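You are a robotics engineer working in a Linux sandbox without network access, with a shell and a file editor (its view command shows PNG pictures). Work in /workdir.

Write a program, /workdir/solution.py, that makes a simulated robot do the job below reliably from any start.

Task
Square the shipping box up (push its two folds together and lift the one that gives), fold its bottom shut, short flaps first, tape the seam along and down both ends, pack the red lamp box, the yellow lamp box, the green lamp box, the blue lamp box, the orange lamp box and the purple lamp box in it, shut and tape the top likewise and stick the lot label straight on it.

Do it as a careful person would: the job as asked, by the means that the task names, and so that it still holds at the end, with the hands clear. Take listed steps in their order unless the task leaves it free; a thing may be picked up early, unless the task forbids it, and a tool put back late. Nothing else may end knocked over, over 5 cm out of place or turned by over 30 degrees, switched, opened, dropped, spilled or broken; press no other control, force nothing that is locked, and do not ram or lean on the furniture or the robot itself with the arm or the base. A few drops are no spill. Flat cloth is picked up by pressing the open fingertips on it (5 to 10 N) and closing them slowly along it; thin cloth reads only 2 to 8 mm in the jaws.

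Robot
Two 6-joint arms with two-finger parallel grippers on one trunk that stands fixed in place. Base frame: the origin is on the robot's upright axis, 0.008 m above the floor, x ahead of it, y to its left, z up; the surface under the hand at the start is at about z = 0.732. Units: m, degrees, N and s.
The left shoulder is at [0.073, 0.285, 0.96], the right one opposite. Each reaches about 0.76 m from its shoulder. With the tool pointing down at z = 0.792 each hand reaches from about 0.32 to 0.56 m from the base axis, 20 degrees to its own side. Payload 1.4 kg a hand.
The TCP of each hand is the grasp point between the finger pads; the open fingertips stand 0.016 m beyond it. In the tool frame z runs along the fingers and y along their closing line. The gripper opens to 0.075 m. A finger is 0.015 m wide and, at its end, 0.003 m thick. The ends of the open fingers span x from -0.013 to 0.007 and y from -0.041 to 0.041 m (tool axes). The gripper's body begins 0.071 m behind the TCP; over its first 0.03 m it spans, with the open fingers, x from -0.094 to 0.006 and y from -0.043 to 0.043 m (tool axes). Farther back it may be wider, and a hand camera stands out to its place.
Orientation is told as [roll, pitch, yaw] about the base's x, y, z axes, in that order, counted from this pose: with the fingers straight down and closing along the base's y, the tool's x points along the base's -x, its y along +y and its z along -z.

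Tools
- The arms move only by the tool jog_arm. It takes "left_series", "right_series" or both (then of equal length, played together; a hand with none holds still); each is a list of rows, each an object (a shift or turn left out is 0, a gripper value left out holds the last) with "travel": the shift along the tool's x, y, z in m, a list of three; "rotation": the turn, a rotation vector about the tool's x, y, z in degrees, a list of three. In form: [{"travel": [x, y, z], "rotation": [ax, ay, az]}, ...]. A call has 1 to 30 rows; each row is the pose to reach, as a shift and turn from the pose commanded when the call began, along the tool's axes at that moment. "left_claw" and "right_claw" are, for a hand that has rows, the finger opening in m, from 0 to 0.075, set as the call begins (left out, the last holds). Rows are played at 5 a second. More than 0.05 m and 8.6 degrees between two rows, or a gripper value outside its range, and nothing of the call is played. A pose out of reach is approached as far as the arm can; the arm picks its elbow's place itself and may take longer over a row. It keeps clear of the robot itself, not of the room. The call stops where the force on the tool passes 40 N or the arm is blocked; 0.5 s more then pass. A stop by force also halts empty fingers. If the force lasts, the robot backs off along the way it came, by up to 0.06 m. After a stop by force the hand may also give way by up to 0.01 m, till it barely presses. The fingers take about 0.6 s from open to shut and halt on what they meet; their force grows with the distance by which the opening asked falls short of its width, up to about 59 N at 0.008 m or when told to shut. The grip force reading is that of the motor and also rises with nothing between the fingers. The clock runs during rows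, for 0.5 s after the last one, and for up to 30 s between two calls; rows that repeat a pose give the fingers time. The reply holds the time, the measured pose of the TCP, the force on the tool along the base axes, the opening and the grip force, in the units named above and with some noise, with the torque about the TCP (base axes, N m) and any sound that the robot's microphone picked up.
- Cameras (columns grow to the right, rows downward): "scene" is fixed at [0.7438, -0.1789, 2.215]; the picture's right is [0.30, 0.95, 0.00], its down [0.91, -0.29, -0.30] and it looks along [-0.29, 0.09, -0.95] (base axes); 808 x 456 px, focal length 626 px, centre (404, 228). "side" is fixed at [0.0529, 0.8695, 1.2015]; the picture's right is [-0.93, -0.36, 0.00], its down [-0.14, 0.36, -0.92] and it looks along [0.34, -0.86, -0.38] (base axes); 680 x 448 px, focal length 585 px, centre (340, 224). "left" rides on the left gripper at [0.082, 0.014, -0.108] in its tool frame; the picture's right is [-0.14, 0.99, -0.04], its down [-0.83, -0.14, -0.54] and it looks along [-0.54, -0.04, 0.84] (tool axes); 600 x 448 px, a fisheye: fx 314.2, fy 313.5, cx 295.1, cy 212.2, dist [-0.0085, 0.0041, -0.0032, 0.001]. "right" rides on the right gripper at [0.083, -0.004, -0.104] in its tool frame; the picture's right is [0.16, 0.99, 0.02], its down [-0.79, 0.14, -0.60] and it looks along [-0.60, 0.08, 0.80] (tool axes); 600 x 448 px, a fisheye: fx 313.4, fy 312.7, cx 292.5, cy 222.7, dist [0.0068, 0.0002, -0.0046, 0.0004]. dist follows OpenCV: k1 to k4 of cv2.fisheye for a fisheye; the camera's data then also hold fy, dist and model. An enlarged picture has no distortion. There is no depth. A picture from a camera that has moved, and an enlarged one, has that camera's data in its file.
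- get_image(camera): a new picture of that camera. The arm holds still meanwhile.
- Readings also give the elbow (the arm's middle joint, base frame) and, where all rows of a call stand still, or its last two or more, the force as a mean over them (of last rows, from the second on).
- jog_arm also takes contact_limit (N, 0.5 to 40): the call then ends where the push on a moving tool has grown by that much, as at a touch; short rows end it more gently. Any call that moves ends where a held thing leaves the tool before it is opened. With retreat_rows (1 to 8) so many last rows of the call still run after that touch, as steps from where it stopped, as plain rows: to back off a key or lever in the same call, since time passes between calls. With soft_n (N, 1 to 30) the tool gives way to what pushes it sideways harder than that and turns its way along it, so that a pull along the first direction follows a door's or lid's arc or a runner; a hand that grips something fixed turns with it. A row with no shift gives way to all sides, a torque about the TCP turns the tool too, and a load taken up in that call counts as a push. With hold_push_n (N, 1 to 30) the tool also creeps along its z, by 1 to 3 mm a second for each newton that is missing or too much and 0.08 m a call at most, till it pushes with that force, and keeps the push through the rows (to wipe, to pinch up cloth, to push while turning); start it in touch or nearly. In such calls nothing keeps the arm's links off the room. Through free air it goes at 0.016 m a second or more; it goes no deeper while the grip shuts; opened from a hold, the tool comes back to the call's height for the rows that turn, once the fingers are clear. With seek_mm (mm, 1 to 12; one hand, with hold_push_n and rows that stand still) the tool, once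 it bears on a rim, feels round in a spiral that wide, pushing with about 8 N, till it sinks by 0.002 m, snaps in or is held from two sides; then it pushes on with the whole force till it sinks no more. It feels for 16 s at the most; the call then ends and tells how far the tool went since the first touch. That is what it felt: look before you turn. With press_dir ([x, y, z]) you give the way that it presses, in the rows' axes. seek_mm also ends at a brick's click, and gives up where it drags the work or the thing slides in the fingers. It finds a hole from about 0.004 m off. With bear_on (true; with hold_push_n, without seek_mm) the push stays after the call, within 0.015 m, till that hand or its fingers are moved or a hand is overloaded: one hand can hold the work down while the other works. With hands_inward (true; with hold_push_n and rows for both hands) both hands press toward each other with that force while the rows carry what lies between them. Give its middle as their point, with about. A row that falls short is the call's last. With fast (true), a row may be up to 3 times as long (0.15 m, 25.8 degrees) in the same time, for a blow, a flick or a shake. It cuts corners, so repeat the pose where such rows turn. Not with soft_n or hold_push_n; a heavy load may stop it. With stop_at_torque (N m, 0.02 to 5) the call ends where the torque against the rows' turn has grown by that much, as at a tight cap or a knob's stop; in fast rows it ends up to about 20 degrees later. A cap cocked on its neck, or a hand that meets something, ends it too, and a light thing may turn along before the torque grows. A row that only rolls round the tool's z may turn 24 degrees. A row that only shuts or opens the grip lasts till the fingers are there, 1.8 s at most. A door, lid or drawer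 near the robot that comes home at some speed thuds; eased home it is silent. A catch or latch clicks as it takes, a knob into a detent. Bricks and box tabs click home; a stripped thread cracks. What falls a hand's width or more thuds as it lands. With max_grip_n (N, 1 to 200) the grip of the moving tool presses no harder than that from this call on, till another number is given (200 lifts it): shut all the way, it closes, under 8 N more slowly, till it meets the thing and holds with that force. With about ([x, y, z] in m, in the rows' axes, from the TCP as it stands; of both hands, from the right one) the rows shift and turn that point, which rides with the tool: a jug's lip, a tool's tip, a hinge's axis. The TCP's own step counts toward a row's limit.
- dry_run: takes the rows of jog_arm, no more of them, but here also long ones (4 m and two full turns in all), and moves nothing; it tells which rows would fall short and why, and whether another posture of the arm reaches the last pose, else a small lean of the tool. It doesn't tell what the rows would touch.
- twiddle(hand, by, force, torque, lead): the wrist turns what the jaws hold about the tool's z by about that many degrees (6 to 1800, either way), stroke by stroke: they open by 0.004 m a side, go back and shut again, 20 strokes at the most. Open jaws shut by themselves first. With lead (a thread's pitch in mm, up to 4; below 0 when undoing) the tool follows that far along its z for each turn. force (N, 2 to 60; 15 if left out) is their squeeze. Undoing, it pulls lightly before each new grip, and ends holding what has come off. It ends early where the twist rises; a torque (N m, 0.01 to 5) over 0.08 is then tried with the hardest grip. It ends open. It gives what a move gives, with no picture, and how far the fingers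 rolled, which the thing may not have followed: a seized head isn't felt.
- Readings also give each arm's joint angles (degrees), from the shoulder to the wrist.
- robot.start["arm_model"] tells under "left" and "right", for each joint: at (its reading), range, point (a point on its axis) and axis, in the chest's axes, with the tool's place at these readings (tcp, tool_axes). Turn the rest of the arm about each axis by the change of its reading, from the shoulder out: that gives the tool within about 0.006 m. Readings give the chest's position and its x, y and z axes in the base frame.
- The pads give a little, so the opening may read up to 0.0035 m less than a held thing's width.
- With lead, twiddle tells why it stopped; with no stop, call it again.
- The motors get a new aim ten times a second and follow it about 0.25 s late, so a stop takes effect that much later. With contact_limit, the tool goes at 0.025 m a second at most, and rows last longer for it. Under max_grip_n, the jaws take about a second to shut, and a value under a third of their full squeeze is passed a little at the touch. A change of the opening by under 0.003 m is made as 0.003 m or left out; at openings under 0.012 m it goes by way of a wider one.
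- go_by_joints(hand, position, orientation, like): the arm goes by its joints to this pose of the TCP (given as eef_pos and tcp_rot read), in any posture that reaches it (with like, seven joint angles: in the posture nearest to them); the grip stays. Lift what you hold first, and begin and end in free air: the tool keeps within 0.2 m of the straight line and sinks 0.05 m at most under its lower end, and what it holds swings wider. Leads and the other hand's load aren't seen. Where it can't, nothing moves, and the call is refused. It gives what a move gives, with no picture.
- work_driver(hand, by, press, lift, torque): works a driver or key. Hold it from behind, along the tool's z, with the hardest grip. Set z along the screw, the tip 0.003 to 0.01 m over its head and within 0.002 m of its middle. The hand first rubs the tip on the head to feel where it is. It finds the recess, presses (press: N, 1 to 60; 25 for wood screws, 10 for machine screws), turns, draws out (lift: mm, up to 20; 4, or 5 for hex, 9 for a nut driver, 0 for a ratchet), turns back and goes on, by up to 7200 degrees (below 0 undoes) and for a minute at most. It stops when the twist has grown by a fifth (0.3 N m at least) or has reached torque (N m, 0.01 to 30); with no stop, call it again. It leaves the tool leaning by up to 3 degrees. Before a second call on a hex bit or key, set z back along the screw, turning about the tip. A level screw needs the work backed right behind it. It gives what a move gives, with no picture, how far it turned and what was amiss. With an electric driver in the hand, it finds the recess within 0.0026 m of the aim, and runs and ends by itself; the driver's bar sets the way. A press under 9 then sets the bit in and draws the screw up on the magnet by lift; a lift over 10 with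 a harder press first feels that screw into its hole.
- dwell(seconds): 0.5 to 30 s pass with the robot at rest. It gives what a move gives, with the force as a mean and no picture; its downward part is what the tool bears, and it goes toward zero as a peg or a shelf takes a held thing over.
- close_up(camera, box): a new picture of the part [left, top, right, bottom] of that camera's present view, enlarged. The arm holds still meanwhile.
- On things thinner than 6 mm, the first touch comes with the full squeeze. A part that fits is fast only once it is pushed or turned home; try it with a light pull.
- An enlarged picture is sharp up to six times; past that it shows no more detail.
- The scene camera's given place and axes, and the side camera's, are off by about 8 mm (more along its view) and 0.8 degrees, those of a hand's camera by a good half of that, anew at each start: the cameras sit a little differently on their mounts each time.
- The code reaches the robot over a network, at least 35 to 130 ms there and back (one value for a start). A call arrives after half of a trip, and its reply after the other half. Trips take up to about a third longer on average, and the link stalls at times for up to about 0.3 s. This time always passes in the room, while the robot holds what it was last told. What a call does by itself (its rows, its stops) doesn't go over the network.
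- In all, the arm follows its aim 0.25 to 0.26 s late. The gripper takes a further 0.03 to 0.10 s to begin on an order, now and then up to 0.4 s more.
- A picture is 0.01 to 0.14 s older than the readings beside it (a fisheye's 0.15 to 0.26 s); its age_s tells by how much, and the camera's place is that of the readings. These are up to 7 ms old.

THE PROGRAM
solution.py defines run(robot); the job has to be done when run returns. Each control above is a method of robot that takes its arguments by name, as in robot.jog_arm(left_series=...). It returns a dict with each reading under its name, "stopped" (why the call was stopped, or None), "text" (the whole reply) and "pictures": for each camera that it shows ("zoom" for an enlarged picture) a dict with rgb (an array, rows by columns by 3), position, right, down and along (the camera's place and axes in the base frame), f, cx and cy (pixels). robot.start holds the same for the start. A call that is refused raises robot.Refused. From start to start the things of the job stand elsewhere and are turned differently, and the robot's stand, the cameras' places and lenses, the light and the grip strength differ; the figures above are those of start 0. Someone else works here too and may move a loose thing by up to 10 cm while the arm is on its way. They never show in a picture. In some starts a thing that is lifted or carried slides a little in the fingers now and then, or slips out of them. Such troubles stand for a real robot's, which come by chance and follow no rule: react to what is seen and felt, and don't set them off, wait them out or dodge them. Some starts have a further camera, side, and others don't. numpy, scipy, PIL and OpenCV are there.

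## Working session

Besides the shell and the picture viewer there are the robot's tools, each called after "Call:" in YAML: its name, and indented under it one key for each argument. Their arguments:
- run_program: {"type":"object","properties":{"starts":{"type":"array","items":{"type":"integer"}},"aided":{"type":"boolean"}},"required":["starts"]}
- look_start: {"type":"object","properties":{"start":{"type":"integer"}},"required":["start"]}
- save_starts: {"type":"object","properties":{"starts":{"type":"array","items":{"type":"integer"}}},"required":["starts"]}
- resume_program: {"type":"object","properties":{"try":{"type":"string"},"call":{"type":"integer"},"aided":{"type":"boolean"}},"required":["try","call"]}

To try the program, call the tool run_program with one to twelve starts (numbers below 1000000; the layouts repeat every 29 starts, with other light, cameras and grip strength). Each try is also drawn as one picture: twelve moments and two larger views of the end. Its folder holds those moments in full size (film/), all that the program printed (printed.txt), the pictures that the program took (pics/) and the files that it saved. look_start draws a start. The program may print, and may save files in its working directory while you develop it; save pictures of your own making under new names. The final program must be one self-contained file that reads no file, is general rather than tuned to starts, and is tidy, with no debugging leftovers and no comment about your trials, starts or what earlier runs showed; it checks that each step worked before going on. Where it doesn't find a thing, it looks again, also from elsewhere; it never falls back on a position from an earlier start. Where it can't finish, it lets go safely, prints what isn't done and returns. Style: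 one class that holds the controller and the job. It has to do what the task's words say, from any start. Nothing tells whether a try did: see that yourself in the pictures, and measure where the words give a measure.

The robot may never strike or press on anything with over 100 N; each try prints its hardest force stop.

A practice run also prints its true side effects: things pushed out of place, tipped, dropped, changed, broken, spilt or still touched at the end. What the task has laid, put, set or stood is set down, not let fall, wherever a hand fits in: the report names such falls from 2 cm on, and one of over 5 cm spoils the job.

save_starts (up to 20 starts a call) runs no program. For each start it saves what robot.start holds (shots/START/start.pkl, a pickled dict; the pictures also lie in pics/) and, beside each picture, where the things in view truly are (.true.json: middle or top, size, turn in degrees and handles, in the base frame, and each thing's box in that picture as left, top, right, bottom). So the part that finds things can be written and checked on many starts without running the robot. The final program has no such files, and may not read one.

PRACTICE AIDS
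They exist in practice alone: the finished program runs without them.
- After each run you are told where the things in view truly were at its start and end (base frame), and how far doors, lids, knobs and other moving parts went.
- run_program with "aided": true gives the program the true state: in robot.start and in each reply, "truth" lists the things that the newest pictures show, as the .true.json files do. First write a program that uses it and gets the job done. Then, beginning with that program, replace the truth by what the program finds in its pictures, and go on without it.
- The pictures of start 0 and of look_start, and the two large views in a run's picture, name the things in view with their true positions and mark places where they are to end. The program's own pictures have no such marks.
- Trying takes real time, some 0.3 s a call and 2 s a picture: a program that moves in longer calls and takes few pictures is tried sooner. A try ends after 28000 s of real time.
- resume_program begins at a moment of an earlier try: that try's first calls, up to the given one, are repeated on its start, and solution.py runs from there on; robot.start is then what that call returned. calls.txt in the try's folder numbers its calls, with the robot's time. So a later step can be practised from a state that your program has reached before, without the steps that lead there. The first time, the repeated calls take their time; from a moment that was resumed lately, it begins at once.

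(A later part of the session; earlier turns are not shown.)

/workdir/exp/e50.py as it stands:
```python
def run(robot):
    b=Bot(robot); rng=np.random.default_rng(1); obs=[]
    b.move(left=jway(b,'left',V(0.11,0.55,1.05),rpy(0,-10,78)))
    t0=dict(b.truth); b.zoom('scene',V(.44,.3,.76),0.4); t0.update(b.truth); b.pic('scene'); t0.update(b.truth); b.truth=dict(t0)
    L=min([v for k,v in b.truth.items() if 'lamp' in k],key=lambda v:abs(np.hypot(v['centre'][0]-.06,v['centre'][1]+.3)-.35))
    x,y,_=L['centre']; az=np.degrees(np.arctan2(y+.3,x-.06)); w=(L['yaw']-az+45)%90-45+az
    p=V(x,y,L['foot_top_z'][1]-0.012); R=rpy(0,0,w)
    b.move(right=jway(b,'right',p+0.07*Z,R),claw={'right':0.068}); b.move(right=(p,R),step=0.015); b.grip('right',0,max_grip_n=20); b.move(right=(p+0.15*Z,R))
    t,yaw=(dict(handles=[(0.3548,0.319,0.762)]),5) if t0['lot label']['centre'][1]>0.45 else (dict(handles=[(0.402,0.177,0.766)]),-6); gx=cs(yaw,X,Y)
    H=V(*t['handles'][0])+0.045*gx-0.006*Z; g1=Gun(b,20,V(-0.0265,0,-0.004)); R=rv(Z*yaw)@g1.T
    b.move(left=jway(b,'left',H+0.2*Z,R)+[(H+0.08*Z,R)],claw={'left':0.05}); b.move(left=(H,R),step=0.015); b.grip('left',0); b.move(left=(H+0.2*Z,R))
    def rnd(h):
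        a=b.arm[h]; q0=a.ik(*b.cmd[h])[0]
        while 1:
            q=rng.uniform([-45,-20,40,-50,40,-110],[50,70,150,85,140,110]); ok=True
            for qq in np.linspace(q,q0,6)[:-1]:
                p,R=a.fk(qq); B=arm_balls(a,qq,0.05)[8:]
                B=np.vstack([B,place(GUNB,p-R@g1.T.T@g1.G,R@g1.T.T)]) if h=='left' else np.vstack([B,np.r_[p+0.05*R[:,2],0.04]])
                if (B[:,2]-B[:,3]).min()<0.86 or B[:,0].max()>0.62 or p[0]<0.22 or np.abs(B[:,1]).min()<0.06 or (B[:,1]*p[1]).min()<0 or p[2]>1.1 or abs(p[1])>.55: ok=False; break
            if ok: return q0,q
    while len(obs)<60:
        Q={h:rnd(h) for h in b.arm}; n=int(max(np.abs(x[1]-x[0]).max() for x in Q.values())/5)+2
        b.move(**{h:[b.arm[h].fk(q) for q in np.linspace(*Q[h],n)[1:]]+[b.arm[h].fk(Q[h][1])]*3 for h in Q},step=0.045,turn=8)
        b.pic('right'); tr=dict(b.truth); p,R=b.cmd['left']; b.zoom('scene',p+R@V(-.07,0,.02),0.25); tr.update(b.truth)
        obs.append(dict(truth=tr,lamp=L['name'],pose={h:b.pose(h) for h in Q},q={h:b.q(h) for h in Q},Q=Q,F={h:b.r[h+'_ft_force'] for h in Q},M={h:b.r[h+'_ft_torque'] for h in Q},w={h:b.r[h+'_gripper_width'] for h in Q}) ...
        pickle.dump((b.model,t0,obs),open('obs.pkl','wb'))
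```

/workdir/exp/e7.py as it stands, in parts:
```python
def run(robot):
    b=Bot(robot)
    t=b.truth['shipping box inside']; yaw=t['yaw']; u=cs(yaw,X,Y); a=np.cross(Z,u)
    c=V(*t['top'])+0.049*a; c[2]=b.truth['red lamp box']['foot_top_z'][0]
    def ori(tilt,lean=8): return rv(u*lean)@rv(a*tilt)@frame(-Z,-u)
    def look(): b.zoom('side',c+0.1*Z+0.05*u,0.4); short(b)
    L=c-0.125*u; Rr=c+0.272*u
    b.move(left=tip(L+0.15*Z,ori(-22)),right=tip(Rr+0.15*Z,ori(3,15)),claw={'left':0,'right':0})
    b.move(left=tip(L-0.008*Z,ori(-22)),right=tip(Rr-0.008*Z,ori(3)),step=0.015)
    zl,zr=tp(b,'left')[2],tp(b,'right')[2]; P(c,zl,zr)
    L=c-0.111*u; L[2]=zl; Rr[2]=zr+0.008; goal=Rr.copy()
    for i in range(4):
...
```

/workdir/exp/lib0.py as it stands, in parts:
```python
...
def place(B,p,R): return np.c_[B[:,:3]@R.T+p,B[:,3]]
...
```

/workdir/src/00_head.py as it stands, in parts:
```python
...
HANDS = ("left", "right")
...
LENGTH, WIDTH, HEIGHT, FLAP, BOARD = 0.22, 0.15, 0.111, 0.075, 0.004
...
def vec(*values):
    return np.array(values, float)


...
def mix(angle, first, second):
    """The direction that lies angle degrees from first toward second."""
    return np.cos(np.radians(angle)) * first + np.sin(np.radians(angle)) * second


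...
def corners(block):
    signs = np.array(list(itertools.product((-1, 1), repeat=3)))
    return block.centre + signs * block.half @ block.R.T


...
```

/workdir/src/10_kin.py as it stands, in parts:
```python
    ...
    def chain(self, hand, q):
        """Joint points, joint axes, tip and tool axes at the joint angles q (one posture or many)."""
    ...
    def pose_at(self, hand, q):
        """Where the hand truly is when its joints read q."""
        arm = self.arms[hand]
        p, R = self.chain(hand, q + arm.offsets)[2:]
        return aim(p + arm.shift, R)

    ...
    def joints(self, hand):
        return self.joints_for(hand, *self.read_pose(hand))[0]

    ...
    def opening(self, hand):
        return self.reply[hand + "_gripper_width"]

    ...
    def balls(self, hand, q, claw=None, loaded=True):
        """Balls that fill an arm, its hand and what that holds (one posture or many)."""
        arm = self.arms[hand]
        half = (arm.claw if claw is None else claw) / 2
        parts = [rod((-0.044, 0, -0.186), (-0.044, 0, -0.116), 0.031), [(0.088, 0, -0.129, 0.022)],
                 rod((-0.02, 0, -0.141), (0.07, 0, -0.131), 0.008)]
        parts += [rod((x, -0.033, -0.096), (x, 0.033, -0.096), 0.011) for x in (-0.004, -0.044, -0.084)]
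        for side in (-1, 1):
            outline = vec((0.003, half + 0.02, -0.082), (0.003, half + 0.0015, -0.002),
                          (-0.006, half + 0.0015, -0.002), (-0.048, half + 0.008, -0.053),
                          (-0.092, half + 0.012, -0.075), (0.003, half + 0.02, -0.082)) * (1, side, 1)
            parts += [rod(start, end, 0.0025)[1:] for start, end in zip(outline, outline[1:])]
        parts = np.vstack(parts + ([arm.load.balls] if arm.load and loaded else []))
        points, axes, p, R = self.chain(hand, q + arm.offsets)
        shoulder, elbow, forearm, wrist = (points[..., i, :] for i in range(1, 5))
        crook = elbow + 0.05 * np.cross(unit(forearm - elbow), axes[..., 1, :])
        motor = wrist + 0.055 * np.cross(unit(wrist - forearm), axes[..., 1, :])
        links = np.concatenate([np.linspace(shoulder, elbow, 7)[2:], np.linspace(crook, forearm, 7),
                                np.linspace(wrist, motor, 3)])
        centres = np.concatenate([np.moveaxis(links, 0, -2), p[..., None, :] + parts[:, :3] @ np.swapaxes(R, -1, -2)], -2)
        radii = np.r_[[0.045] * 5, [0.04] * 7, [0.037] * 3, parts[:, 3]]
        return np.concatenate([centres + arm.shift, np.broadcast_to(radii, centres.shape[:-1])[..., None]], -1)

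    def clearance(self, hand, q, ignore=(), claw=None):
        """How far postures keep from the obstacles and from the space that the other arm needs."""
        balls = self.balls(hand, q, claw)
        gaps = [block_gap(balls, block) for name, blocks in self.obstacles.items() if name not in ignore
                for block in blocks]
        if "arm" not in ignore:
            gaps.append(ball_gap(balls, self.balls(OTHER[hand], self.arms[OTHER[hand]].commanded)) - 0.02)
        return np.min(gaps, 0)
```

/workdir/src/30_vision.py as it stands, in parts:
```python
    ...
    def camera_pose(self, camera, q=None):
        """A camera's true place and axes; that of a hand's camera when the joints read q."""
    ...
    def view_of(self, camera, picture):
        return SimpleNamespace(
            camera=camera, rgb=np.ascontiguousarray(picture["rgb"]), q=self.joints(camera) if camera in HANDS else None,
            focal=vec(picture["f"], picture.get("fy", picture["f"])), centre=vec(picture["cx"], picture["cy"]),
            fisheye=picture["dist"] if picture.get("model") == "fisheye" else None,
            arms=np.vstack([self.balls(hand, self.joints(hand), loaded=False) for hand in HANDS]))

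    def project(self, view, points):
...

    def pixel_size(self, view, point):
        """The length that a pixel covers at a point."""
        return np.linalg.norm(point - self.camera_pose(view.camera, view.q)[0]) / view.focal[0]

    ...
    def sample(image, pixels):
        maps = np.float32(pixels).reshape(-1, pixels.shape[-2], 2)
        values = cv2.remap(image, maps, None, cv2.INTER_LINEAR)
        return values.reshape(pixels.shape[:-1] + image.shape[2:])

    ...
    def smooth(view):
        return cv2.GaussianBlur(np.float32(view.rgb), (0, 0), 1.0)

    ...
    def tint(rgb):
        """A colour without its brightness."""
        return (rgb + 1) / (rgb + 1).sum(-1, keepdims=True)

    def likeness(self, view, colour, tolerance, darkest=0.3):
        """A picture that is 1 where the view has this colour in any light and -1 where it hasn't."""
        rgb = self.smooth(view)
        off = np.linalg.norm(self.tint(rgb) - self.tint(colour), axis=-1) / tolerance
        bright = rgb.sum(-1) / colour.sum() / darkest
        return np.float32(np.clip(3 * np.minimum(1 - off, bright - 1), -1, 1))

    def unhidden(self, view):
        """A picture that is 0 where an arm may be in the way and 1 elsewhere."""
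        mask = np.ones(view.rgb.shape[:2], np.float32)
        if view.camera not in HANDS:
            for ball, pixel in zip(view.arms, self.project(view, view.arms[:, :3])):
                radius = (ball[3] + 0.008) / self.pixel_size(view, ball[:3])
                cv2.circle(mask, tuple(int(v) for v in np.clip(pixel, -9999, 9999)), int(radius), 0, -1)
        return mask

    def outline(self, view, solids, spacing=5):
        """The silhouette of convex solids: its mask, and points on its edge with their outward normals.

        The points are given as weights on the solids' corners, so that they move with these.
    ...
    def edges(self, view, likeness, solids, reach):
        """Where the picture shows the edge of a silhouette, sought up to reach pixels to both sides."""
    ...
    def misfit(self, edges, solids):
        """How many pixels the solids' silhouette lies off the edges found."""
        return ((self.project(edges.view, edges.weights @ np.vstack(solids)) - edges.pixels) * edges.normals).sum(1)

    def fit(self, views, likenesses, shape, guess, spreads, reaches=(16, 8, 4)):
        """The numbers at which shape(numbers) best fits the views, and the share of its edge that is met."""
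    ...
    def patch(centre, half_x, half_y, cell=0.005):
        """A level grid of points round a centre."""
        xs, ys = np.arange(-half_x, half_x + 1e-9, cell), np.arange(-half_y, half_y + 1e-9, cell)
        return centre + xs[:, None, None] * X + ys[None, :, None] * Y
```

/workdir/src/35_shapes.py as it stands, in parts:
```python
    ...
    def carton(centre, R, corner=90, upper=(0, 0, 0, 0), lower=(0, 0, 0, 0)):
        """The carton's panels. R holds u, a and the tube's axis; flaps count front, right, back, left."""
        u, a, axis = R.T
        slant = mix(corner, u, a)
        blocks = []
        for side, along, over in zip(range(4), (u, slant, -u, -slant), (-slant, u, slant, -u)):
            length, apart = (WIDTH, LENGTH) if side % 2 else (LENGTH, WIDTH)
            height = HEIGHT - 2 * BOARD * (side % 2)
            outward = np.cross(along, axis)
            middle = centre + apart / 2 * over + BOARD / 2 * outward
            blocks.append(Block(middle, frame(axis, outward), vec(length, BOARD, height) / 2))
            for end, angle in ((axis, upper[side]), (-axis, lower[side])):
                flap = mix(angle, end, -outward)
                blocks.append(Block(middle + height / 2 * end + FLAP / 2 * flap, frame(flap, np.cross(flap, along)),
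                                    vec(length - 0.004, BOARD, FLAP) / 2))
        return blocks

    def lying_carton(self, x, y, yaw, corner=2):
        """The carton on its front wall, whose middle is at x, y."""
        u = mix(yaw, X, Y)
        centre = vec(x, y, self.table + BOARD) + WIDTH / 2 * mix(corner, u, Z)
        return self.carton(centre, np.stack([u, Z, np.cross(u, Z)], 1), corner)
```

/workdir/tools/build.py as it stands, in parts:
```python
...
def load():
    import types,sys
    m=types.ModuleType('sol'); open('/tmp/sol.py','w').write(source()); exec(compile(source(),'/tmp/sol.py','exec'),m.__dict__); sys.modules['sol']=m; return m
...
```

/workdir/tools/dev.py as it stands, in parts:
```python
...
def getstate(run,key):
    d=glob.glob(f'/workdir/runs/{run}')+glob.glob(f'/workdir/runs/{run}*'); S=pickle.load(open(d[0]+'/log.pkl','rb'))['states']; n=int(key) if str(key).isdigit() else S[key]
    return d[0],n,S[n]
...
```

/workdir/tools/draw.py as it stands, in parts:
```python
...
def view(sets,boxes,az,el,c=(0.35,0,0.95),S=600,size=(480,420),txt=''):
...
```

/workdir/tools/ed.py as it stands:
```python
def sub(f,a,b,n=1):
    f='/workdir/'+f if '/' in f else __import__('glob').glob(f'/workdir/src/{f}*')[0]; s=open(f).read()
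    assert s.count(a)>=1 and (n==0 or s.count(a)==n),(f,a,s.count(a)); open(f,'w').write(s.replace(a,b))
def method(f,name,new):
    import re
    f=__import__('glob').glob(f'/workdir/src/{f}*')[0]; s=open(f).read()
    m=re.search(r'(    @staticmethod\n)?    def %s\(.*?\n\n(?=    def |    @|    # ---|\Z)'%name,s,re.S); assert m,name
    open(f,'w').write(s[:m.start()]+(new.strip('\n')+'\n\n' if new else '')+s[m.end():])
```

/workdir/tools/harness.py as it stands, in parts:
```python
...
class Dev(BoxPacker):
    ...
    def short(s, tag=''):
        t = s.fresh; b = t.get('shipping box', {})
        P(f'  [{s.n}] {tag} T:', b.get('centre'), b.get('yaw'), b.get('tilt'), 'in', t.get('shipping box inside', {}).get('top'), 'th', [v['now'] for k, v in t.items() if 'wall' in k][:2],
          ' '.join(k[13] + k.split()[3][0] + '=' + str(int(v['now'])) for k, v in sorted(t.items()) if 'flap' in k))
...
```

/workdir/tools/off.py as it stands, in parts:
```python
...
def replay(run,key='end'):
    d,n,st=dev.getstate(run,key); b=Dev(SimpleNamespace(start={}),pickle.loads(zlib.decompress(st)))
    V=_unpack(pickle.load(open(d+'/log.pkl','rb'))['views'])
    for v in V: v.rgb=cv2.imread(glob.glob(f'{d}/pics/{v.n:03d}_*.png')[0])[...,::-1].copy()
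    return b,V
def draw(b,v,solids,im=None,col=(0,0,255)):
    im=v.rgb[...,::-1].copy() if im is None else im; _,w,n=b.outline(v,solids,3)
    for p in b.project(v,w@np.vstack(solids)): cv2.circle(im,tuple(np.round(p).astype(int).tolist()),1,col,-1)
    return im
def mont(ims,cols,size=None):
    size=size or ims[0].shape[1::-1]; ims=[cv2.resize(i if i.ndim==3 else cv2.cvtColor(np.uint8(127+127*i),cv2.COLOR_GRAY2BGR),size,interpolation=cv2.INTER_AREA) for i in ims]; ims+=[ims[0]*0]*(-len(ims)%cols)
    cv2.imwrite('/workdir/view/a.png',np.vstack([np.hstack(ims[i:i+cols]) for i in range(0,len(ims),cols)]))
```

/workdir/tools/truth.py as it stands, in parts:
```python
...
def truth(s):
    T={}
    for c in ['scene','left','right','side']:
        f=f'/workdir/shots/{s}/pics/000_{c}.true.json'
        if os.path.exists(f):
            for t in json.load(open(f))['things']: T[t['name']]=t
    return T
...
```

View /workdir/view/a.png

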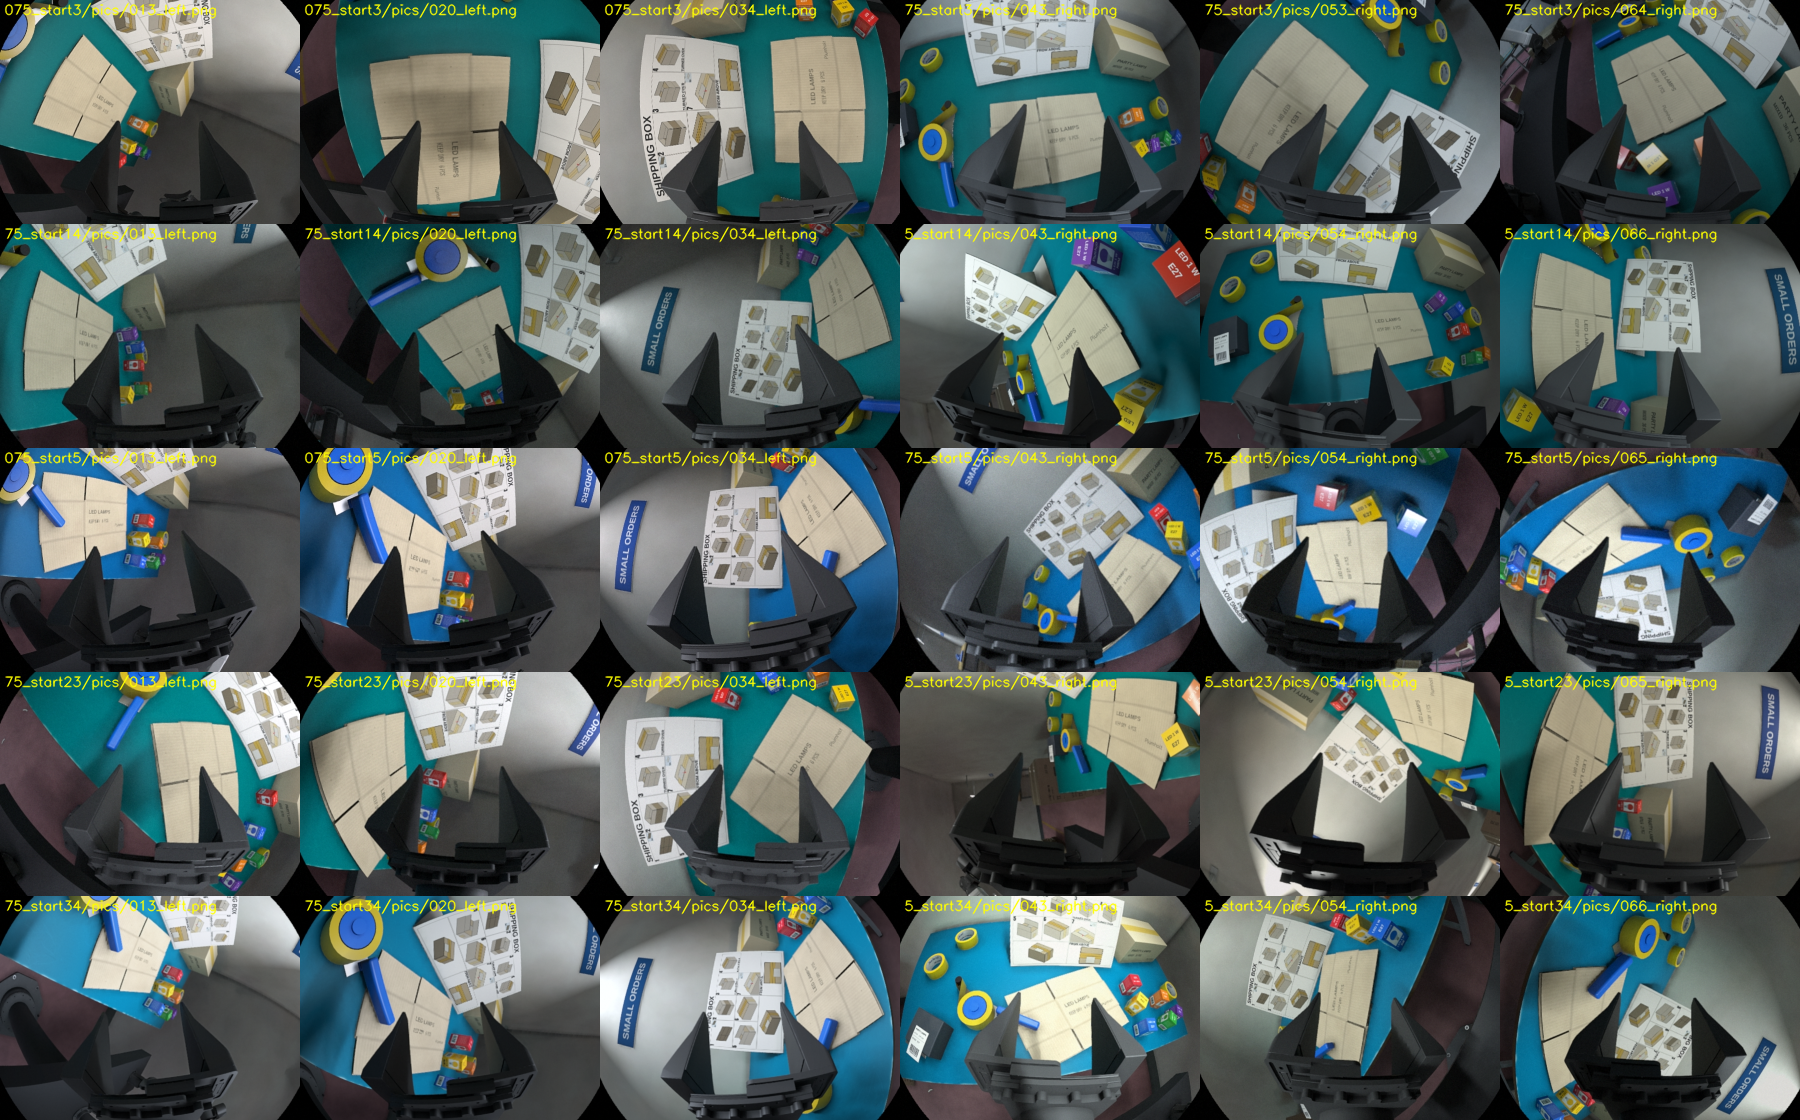

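```bash
cd /workdir && PYTHONPATH=tools python3 - <<'E'
from ed import *
sub('10',"""        if "arm" not in ignore:
""","""        apart = np.linalg.norm(balls[..., :8, None, :3] - balls[..., None, 18::2, :3], axis=-1)
        gaps.append((apart - balls[..., :8, 3:] - balls[..., None, 18::2, 3]).min((-1, -2)))
        if "arm" not in ignore:
""")
sub('10',"np.linspace(shoulder, elbow, 7)[2:], np.linspace(crook, forearm, 7),","[shoulder - 0.05 * Z], np.linspace(shoulder, elbow, 7), np.linspace(crook, forearm, 7),")
sub('10',"[0.045] * 5","[0.045] * 8")
method('30','unhidden','''
    def unhidden(self, view):
        """A picture that is 0 where an arm may be in the way and 1 elsewhere."""
        mask = np.ones(view.rgb.shape[:2], np.float32)
        eye, axes = self.camera_pose(view.camera, view.q)
        balls = np.vstack([self.balls(hand, q, claw, loaded=False) for hand, q, claw in view.postures])
        balls = balls[(balls[:, :3] - eye) @ axes[:, 2] > 0.07]
        radii = (balls[:, 3] + 0.006) * view.focal[0] / np.linalg.norm(balls[:, :3] - eye, axis=1)
        for pixel, radius in zip(np.clip(self.project(view, balls[:, :3]), -9999, 9999), radii):
            cv2.circle(mask, (int(pixel[0]), int(pixel[1])), int(radius), 0, -1)
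        return mask
''')
method('30','pixel_size','')
sub('30',"arms=np.vstack([self.balls(hand, self.joints(hand), loaded=False) for hand in HANDS]))","postures=[(hand, self.joints(hand), self.opening(hand)) for hand in HANDS])")
open('/workdir/src/38_calib.py','a').write('''    def card_likeness(self, view, points):
        """Where a view shows card, whose colour in this camera is read off at the points."""
        pixels = self.project(view, points)
        rgb = self.sample(self.smooth(view), pixels)[self.sample(self.unhidden(view), pixels) > 0.5]
        rgb = rgb[(np.linalg.norm(self.tint(rgb) - self.tint(self.colours["card"]), axis=1) < 0.07) & (rgb[:, 0] > 60)]
        return self.likeness(view, np.median(rgb, 0) if len(rgb) > 20 else self.colours["card"], 0.028, 0.4)

    def adjust(self, views, place):
        """Finds the joints' zero errors, the cameras' errors and the table's height from views of the flat carton."""
        def shape(numbers):
            self.table, self.camera_errors["scene"] = numbers[3], numbers[4:10]
            for hand, part in zip(HANDS, numbers[10:].reshape(2, 15)):
                arm, upright = self.arms[hand], vec(0, 25, 90, 65, 90, 0)
                arm.offsets, self.camera_errors[hand] = part[:6], part[9:]
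                arm.shift = part[6:9] - np.diff(self.chain(hand, upright + [0 * arm.offsets, arm.offsets])[2], axis=0)[0]
            return [corners(block) for block in self.lying_carton(*numbers[:3])]

        middle = self.patch(vec(*place[:2], self.table) + WIDTH / 2 * mix(place[2], X, Y), 0.08, 0.1)
        likenesses = [self.card_likeness(view, middle) for view in views]
        spreads = np.r_[0.05, 0.05, 5, 0.02, [0.008] * 3, [0.6] * 3,
                        [0.4, 0.4, 0.4, 3, 3, 3, *[0.003] * 6, 0.3, 0.3, 0.3] * 2]
        numbers, met = self.fit(views, likenesses, shape, np.r_[place, self.table, np.zeros(36)], spreads, (40, 24, 12, 6, 4))
        return numbers[:3], met

''')
sub('tools/off.py',"""    for v in V: v.rgb=cv2.imread(glob.glob(f'{d}/pics/{v.n:03d}_*.png')[0])[...,::-1].copy()""","""    F=sorted([f for f in glob.glob(d+'/pics/*.png') if '/000_' not in f],key=lambda f:int(f.split('/')[-1].split('_')[0]))[-len(V):]
    for v,f in zip(V,F):
        v.rgb=cv2.imread(f)[...,::-1].copy()
        if not hasattr(v,'postures'): c=Dev(SimpleNamespace(start={}),pickle.loads(zlib.decompress(dev.getstate(run,v.n)[2]))); v.postures=[(h,c.joints(h),.075) for h in HANDS]""")
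E
cat > /tmp/t2.py <<'E'
from off import *
ims=[]
for s in(3,14,5,23,34):
    b,V=replay(f'075_start{s}'); t0=time.time(); x,m=b.adjust(V[3:],b.flat); t=b.truth['shipping box']
    print(s,'carton err',(x[:2]-t['centre'][:2])*1000,x[2]-t['yaw'],'table',(b.table-b.truth['red lamp box']['foot_top_z'][0])*1000,m,time.time()-t0,'scene',b.camera_errors['scene'])
    for h in HANDS: print('  ',h,b.arms[h].offsets.round(2),(b.arms[h].shift*1000).round(1),(b.camera_errors[h]*[1e3,1e3,1e3,1,1,1]).round(2))
    so=[corners(k) for k in b.lying_carton(*x)]; mid=b.patch(vec(*x[:2],b.table)+.075*mix(x[2],X,Y),.08,.1)
    print('   ',[(round(float(np.median(e)),1),round(float(np.median(np.abs(e))),1)) for v in V[3:] for e in [b.misfit(b.edges(v,b.card_likeness(v,mid),so,4),so)]])
    ims+=[draw(b,v,so) for v in (V[3],V[6],V[15])]
mont(ims[:6],3,(640,420))
E
PYTHONPATH=tools python3 /tmp/t2.py
```

```text
Traceback (most recent call last):
  File "/tmp/t2.py", line 1, in <module>
    from off import *
  File "/workdir/tools/off.py", line 4, in <module>
    _src=build.source()+open('/workdir/tools/harness.py').read(); open('/tmp/sol.py','w').write(_src); exec(compile(_src,'/tmp/sol.py','exec'))
                                                                                                       ~~~~^^^^^^^^^^^^^^^^^^^^^^^^^^^^^^^^^^^^
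  File "/tmp/sol.py", line 11, in <module>
    import cv2
ModuleNotFoundError: No module named 'cv2'
```

View /workdir/view/a.png

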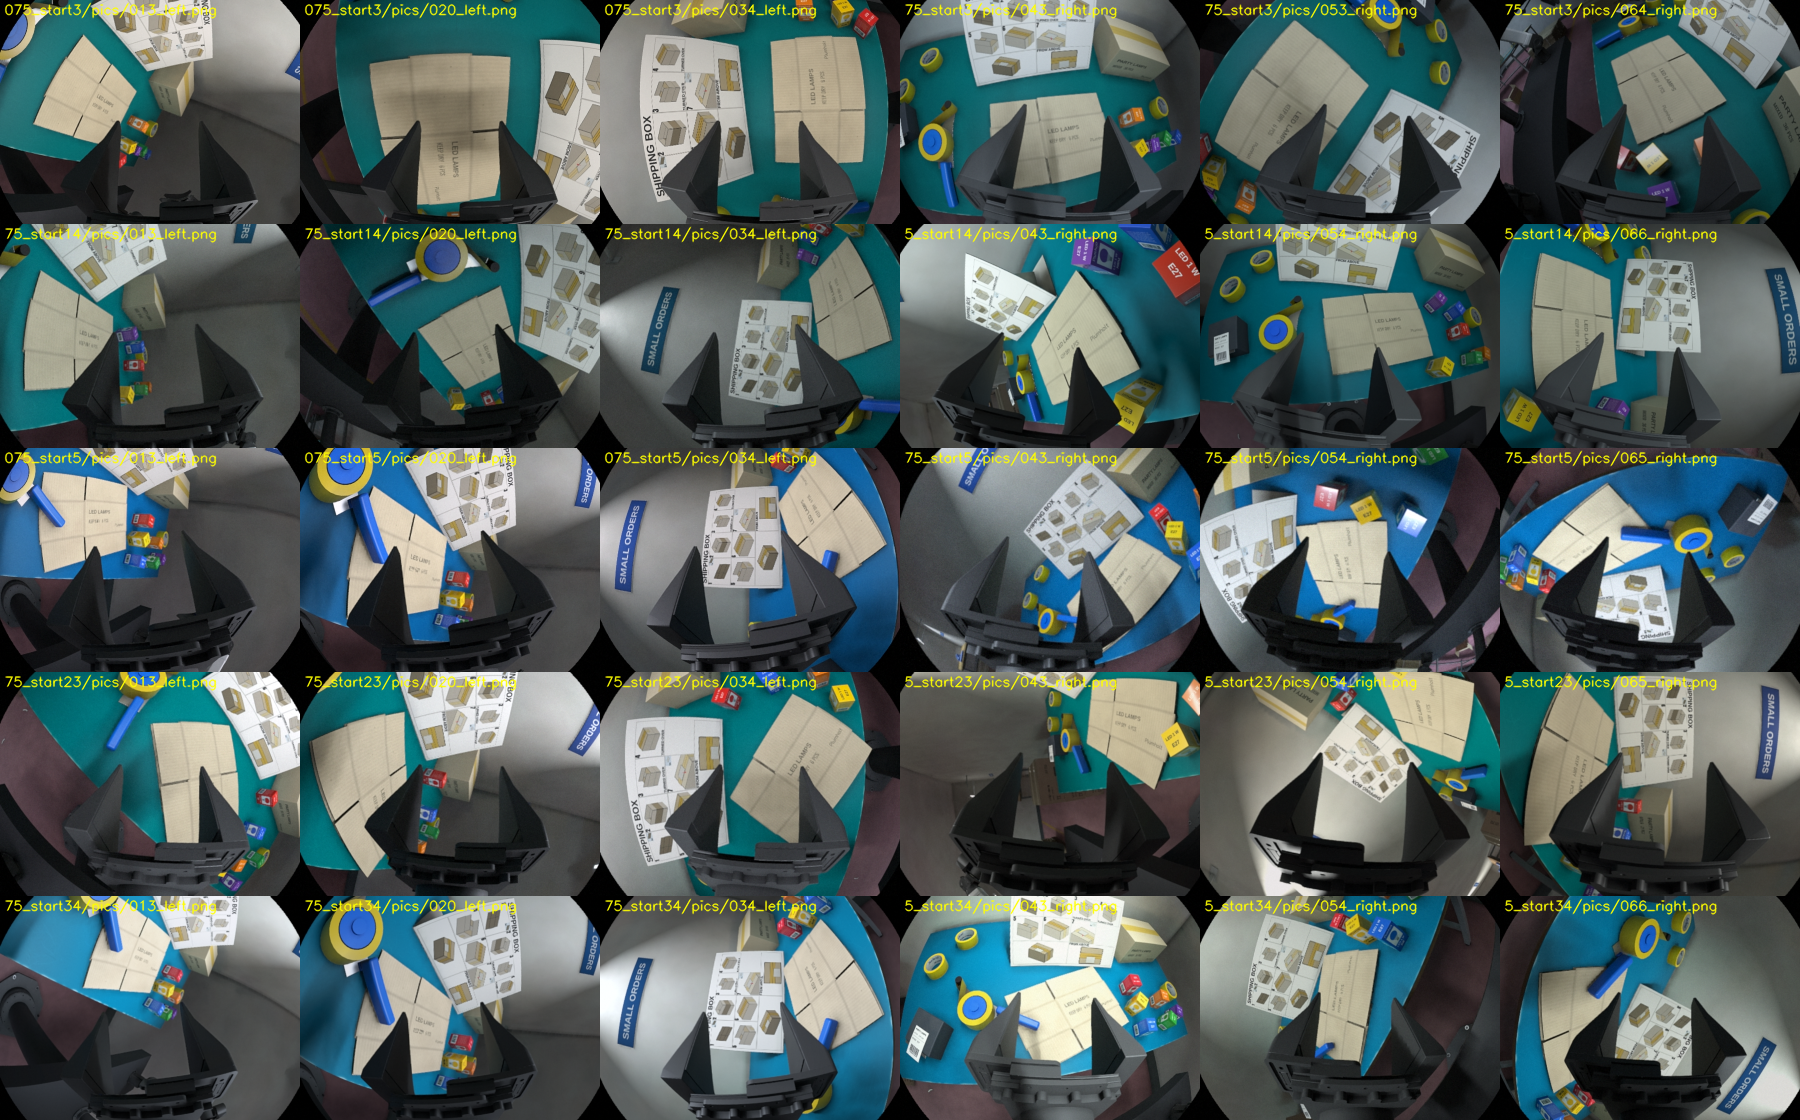

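```bash
cd /workdir && printf '#!/bin/bash\nPYTHONPATH=$PYTHONPATH:/workdir/tools OMP_NUM_THREADS=1 OPENBLAS_NUM_THREADS=1 exec python3 "$@"\n' > py && chmod +x py && ./py /tmp/t2.py
```

```text
3 carton err [-0.97   -0.7333] -0.4396133006682419 table 3.0676633519168828 0.9335046578862833 5.640726804733276 scene [ 0.0076 -0.0012 -0.0052  0.1193 -0.4085 -0.5047]
   left [-0.37  0.49  0.95 -5.61 -1.41 -0.36] [-18.    2.3   8.8] [ 0.87 -1.84  0.09 -0.79 -0.35 -0.2 ]
   right [-0.58  0.79 -0.58  2.14 -1.94 -4.4 ] [ 6.4 -0.6  0.7] [-4.55 -7.04  4.82 -0.26 -0.02  0.08]
    [(-0.2, 0.7), (0.3, 1.1), (0.4, 0.9), (0.0, 0.6), (0.7, 0.8), (-0.1, 0.6), (-0.2, 0.4), (-0.6, 0.7), (0.1, 0.6), (-0.4, 0.6), (-0.3, 0.3), (0.5, 0.6), (-0.2, 0.6), (0.6, 0.7), (0.7, 0.9), (-0.1, 0.5), (0.4, 0.5)]
14 carton err [-1.3475 -0.2906] -0.010390477046911428 table 2.3232440708973456 0.9596662030598053 5.548445224761963 scene [ 0.0092 -0.0123 -0.0044 -0.9754 -0.0335 -0.3177]
   left [ 0.3   0.13  0.3  -2.58  1.85 -0.27] [-11.   -1.    2.2] [ 2.2   3.28  7.76 -0.76 -0.39 -0.28]
   right [-0.05  0.21 -0.16  1.65 -1.11 -2.35] [ 6.2 -3.8 -0.6] [ 5.43 -1.51  1.88 -0.01 -0.5  -0.54]
    [(-0.2, 0.6), (0.6, 0.7), (-0.3, 0.7), (-0.3, 0.5), (0.1, 0.5), (0.4, 0.6), (0.3, 0.7), (0.4, 1.0), (-0.4, 0.4), (0.6, 0.7), (0.1, 0.3), (-0.7, 0.7), (-0.3, 0.5), (0.1, 0.4), (0.0, 0.6), (0.2, 0.4), (-0.0, 0.8)]
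5 carton err [-0.5826 -1.2499] -0.426809929351478 table -0.189574196596487 0.8725282485875706 5.914581537246704 scene [ 0.001  -0.0111 -0.0028 -0.4908 -0.7689 -0.009 ]
   left [ 0.7   0.56 -1.87  6.42 -0.01 -1.5 ] [ 18.3   5.6 -10.7] [-0.41 -1.76  3.03 -0.32  0.43  0.35]
   right [ 0.46  0.61  0.05  0.7   1.32 -1.33] [ 3.7 -0.6  3. ] [ 0.86 -2.    3.64 -0.16 -0.21 -0.24]
    [(-0.1, 0.8), (0.1, 0.8), (-1.0, 1.0), (0.4, 0.6), (0.1, 0.7), (0.1, 0.6), (-0.1, 1.6), (-0.1, 0.6), (0.0, 0.9), (-0.1, 0.5), (-0.3, 0.6), (-0.8, 1.0), (-0.1, 0.5), (0.5, 0.6), (-0.2, 0.6), (0.3, 0.6), (-0.0, 0.9)]
23 carton err [0.7074 1.992 ] -0.5671985348493394 table 2.946116153158762 0.9154089154089154 5.497808218002319 scene [ 0.011   0.0212  0.0107  0.8342 -0.2626  0.2375]
   left [-0.41  0.6   0.11 -1.33 -1.15  1.32] [-3.3  5.9  6.7] [ 8.01  1.88 -1.62 -0.61  0.13 -0.03]
   right [-0.3  -0.33  0.45 -0.1  -1.77  3.4 ] [ 0.6 -7.5 -0.2] [ 0.06  1.18  5.54 -0.23  0.03  0.08]
    [(-0.3, 0.6), (0.5, 0.9), (0.0, 0.6), (0.0, 0.5), (-0.4, 0.4), (0.8, 0.8), (-0.1, 0.7), (-0.6, 0.8), (0.2, 0.3), (-0.1, 0.8), (0.0, 0.6), (-2.9, 3.0), (-0.0, 0.6), (0.1, 0.4), (-0.2, 0.5), (-0.1, 0.7), (0.5, 0.6)]
34 carton err [-0.0347 -1.3833] -0.43484795650739727 table -0.5071321302979603 0.8742799051169096 5.656216144561768 scene [ 0.0017 -0.0114  0.0035 -0.2872 -0.1533  0.0591]
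   left [ 0.72  0.66 -1.55  6.04  0.02 -0.9 ] [18.8  5.7 -9.2] [  0.51  -2.77 -10.55  -0.24   0.04   0.04]
   right [ 0.68  0.36  0.    0.84  1.35 -1.62] [ 3.  -1.3  2.6] [  1.35   3.22 -13.24  -0.18   0.31   0.14]
    [(-0.1, 0.6), (0.7, 1.2), (-0.7, 0.9), (0.3, 0.6), (0.0, 0.6), (0.0, 0.6), (-0.1, 1.7), (-0.4, 0.6), (0.0, 0.9), (0.0, 0.6), (-0.1, 0.3), (-0.0, 0.5), (0.1, 0.6), (0.1, 0.6), (-0.1, 0.5), (0.1, 0.8), (0.2, 0.4)]
```

```bash
cd /workdir && ./py - <<'E'
from ed import *
sub('38',"""[0.008] * 3, [0.6] * 3,
                        [0.4, 0.4, 0.4, 3, 3, 3, *[0.003] * 6, 0.3, 0.3, 0.3] * 2]""","""0.008, 0.008, 0.015, [0.6] * 3,
                        [0.4, 0.25, 0.25, 3, 3, 3, 0.002, 0.002, 0.002, 0.004, 0.004, 0.008, 0.4, 0.4, 0.4] * 2]""")
from off import *
ims=[]
b,V=replay('075_start14'); x,m=b.adjust(V[3:],b.flat); so=[corners(k) for k in b.lying_carton(*x)]; u=mix(x[2],X,Y); a=np.cross(Z,u)
for v in (V[3],V[5],V[7],V[13]):
    e=b.edges(v,b.card_likeness(v,b.patch(vec(*x[:2],b.table)+.075*u,.08,.1)),so,4)
    im=cv2.resize(v.rgb[...,::-1],None,fx=4,fy=4,interpolation=cv2.INTER_CUBIC); _,w,n=b.outline(v,so,2)
    for p in b.project(v,w@np.vstack(so)): cv2.circle(im,tuple(np.round(p*4+1.5).astype(int).tolist()),1,(0,0,255),-1)
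    for p in e.pixels: cv2.circle(im,tuple(np.round(p*4+1.5).astype(int).tolist()),2,(255,0,0),-1)
    for i,j in((-.11,-.13),(-.11,.13),(.26,-.13),(.26,.13)): ims.append(cv2.getRectSubPix(im,(320,260),tuple(4*b.project(v,vec(*x[:2],b.table)+i*u+j*a*.93))))
mont(ims,4)
E
```

```text
(no output)
```

View /workdir/view/a.png

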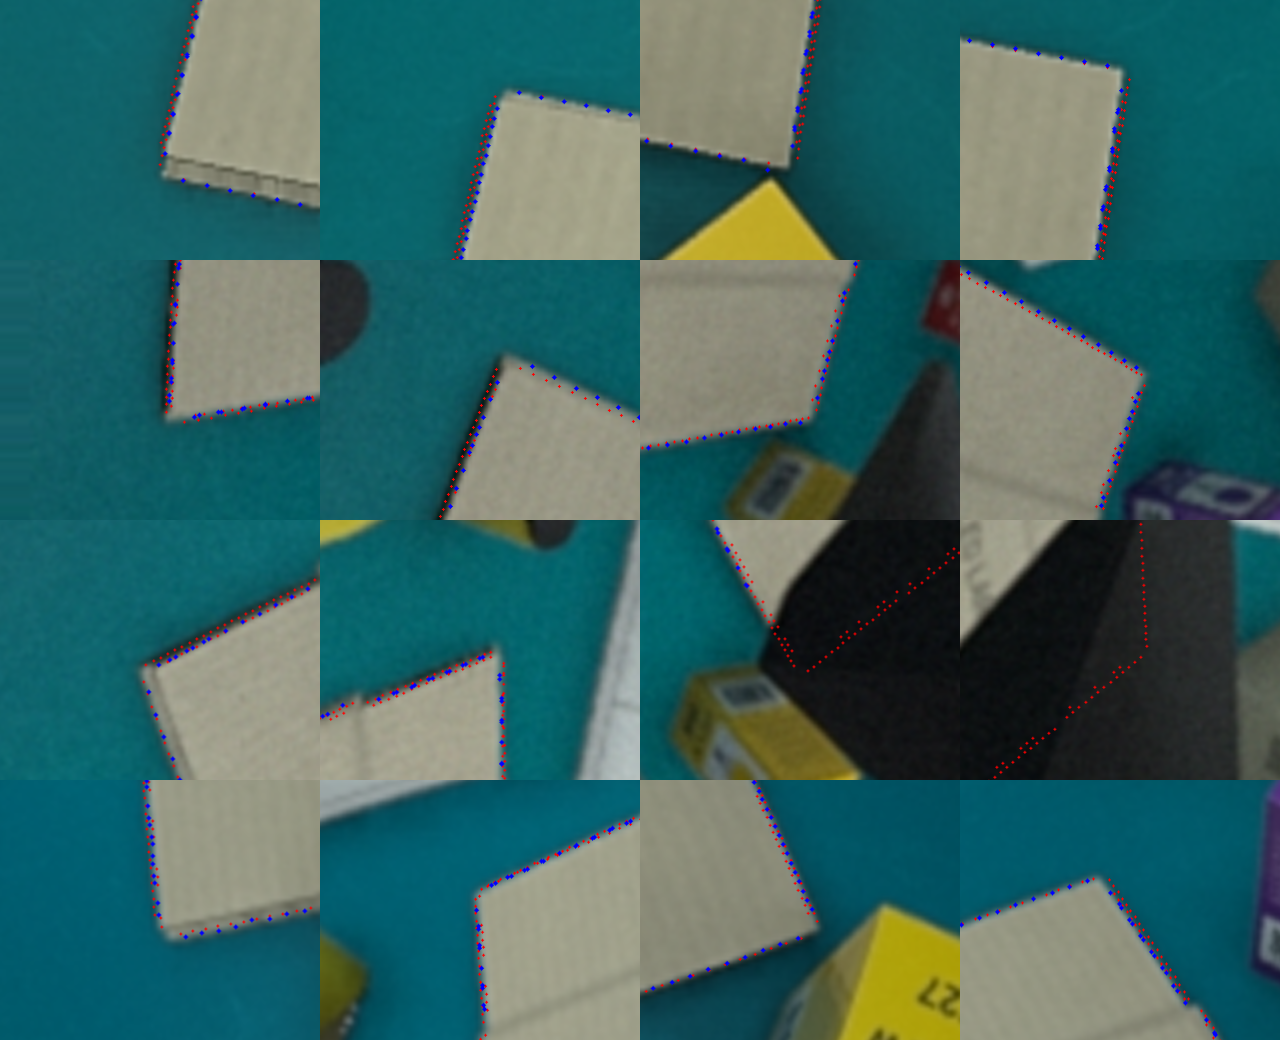

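```bash
cd /workdir && ./py - <<'E'
from ed import *
sub('38',"""            return [corners(block) for block in self.lying_carton(*numbers[:3])]
""","""            return self.flat_faces(numbers[:3])
""")
sub('35',"vec(length - 0.004, BOARD, FLAP)","vec(length - GAPS[side % 2], BOARD, FLAP)")
open('/workdir/src/35_shapes.py','a').write('''    def flat_faces(self, place):
        """The faces of the flat carton that the light falls on."""
        blocks = self.lying_carton(*place)
        return ([corners(block._replace(half=block.half - 0.012 * X)) for block in blocks[:6]]
                + [corners(block)[[2, 3, 6, 7]] for block in blocks[6:]])

''')
import off; from off import *
sys.path.insert(0,'/workdir/cal'); import fit1
for g in((.004,.004),(.002,.006),(.004,.006),(.006,.006)):
  off.GAPS=g; print(g)
  for s in(3,14,34):
    b,V=replay(f'075_start{s}'); x,m=b.adjust(V[3:],b.flat); t=b.truth['shipping box']; so=b.flat_faces(x); mid=b.patch(vec(*x[:2],b.table)+.075*mix(x[2],X,Y),.08,.1)
    E=[np.median(np.abs(b.misfit(b.edges(v,b.card_likeness(v,mid),so,4),so))) for v in V[3:]]
    print('  ',s,((x[:2]-t['centre'][:2])*1000).round(1),round((b.table-b.truth['red lamp box']['foot_top_z'][0])*1000,1),np.round([m,E[0],np.mean(E[1:])],2),b.camera_errors['scene'].round(3),b.arms['left'].offsets.round(1),end=' ')
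    if s==14:
        for h in HANDS:
            a,D=fit1.load(s,h); print((np.std([p.R.T@(t['centre']-p.p) for q,_,t,o in D for p in [b.pose_at(h,q)]],0)*1000).round(1),end=' ')
    print()
E
```

```text
(0.004, 0.004)
   3 [-0.8  0.3] 2.8 [0.93 0.64 0.6 ] [ 0.007 -0.004 -0.005 -0.058 -0.396 -0.557] [-0.4  0.3  0.7 -5.2 -1.4 -0.3] 
   14 [-0.7  0.2] 3.1 [0.95 0.39 0.63] [ 0.009 -0.011 -0.004 -0.892 -0.016 -0.267] [ 0.3  0.2  0.1 -2.5  1.9 -0.4] [1.5 1.1 1. ] [1.6 1.7 1.5] 
   34 [ 0.8 -1.1] 0.3 [0.84 0.42 0.73] [ 0.003 -0.007  0.005 -0.085 -0.237  0.12 ] [ 0.7  0.5 -1.3  5.8 -0.1 -1. ] 
(0.002, 0.006)
   3 [-0.8  0.9] 2.8 [0.93 0.66 0.57] [ 0.008 -0.003 -0.005 -0.015 -0.434 -0.56 ] [-0.4  0.3  0.7 -5.2 -1.4 -0.3] 
   14 [-0.5  1. ] 3.1 [0.94 0.31 0.6 ] [ 0.01  -0.007 -0.003 -0.678 -0.102 -0.308] [ 0.3  0.1  0.2 -2.6  1.9 -0.4] [1.4 1.  1. ] [1.6 1.7 1.5] 
   34 [ 0.7 -0.2] -0.2 [0.86 0.21 0.72] [ 0.003 -0.001  0.01   0.15  -0.226  0.068] [ 0.7  0.6 -1.4  6.  -0.1 -1. ] 
(0.004, 0.006)
   3 [-0.6  0.6] 2.9 [0.93 0.52 0.58] [ 0.008 -0.004 -0.004 -0.064 -0.425 -0.597] [-0.4  0.3  0.7 -5.2 -1.4 -0.3] 
   14 [-0.6  0.8] 3.0 [0.96 0.33 0.62] [ 0.01  -0.008 -0.004 -0.734 -0.105 -0.316] [ 0.3  0.2  0.2 -2.5  1.9 -0.4] [1.3 1.  0.9] [1.5 1.6 1.4] 
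   34 [ 0.8 -0.5] -0.5 [0.87 0.24 0.74] [ 0.003 -0.004  0.008  0.045 -0.231  0.068] [ 0.7  0.6 -1.4  6.  -0.  -0.9] 
(0.006, 0.006)
   3 [-0.4  0.3] 2.9 [0.93 0.52 0.58] [ 0.007 -0.005 -0.003 -0.114 -0.382 -0.652] [-0.5  0.4  0.7 -5.2 -1.4 -0.3] 
   14 [-0.5  0.6] 2.9 [0.96 0.28 0.62] [ 0.008 -0.007 -0.003 -0.656 -0.006 -0.308] [ 0.3  0.2  0.2 -2.5  1.9 -0.5] [1.2 1.  0.8] [1.4 1.6 1.4] 
   34 [ 1.1 -0.9] -0.6 [0.87 0.18 0.76] [-0.001 -0.001  0.01   0.167 -0.082  0.039] [ 0.6  0.7 -1.4  5.9 -0.  -0.9] 
```

```bash
cd /workdir && ./py - <<'E'
from ed import *
sub('35',"length - GAPS[side % 2]","length - 0.006")
from off import *
ims=[]
for s in(3,14,5,23,34,20):
    b,V=replay(f'075_start{s}'); ims+=[V[1].rgb[...,::-1],V[2].rgb[...,::-1]]
mont(ims[::2]+ims[1::2],3,(660,372))
E
```

```text
(no output)
```

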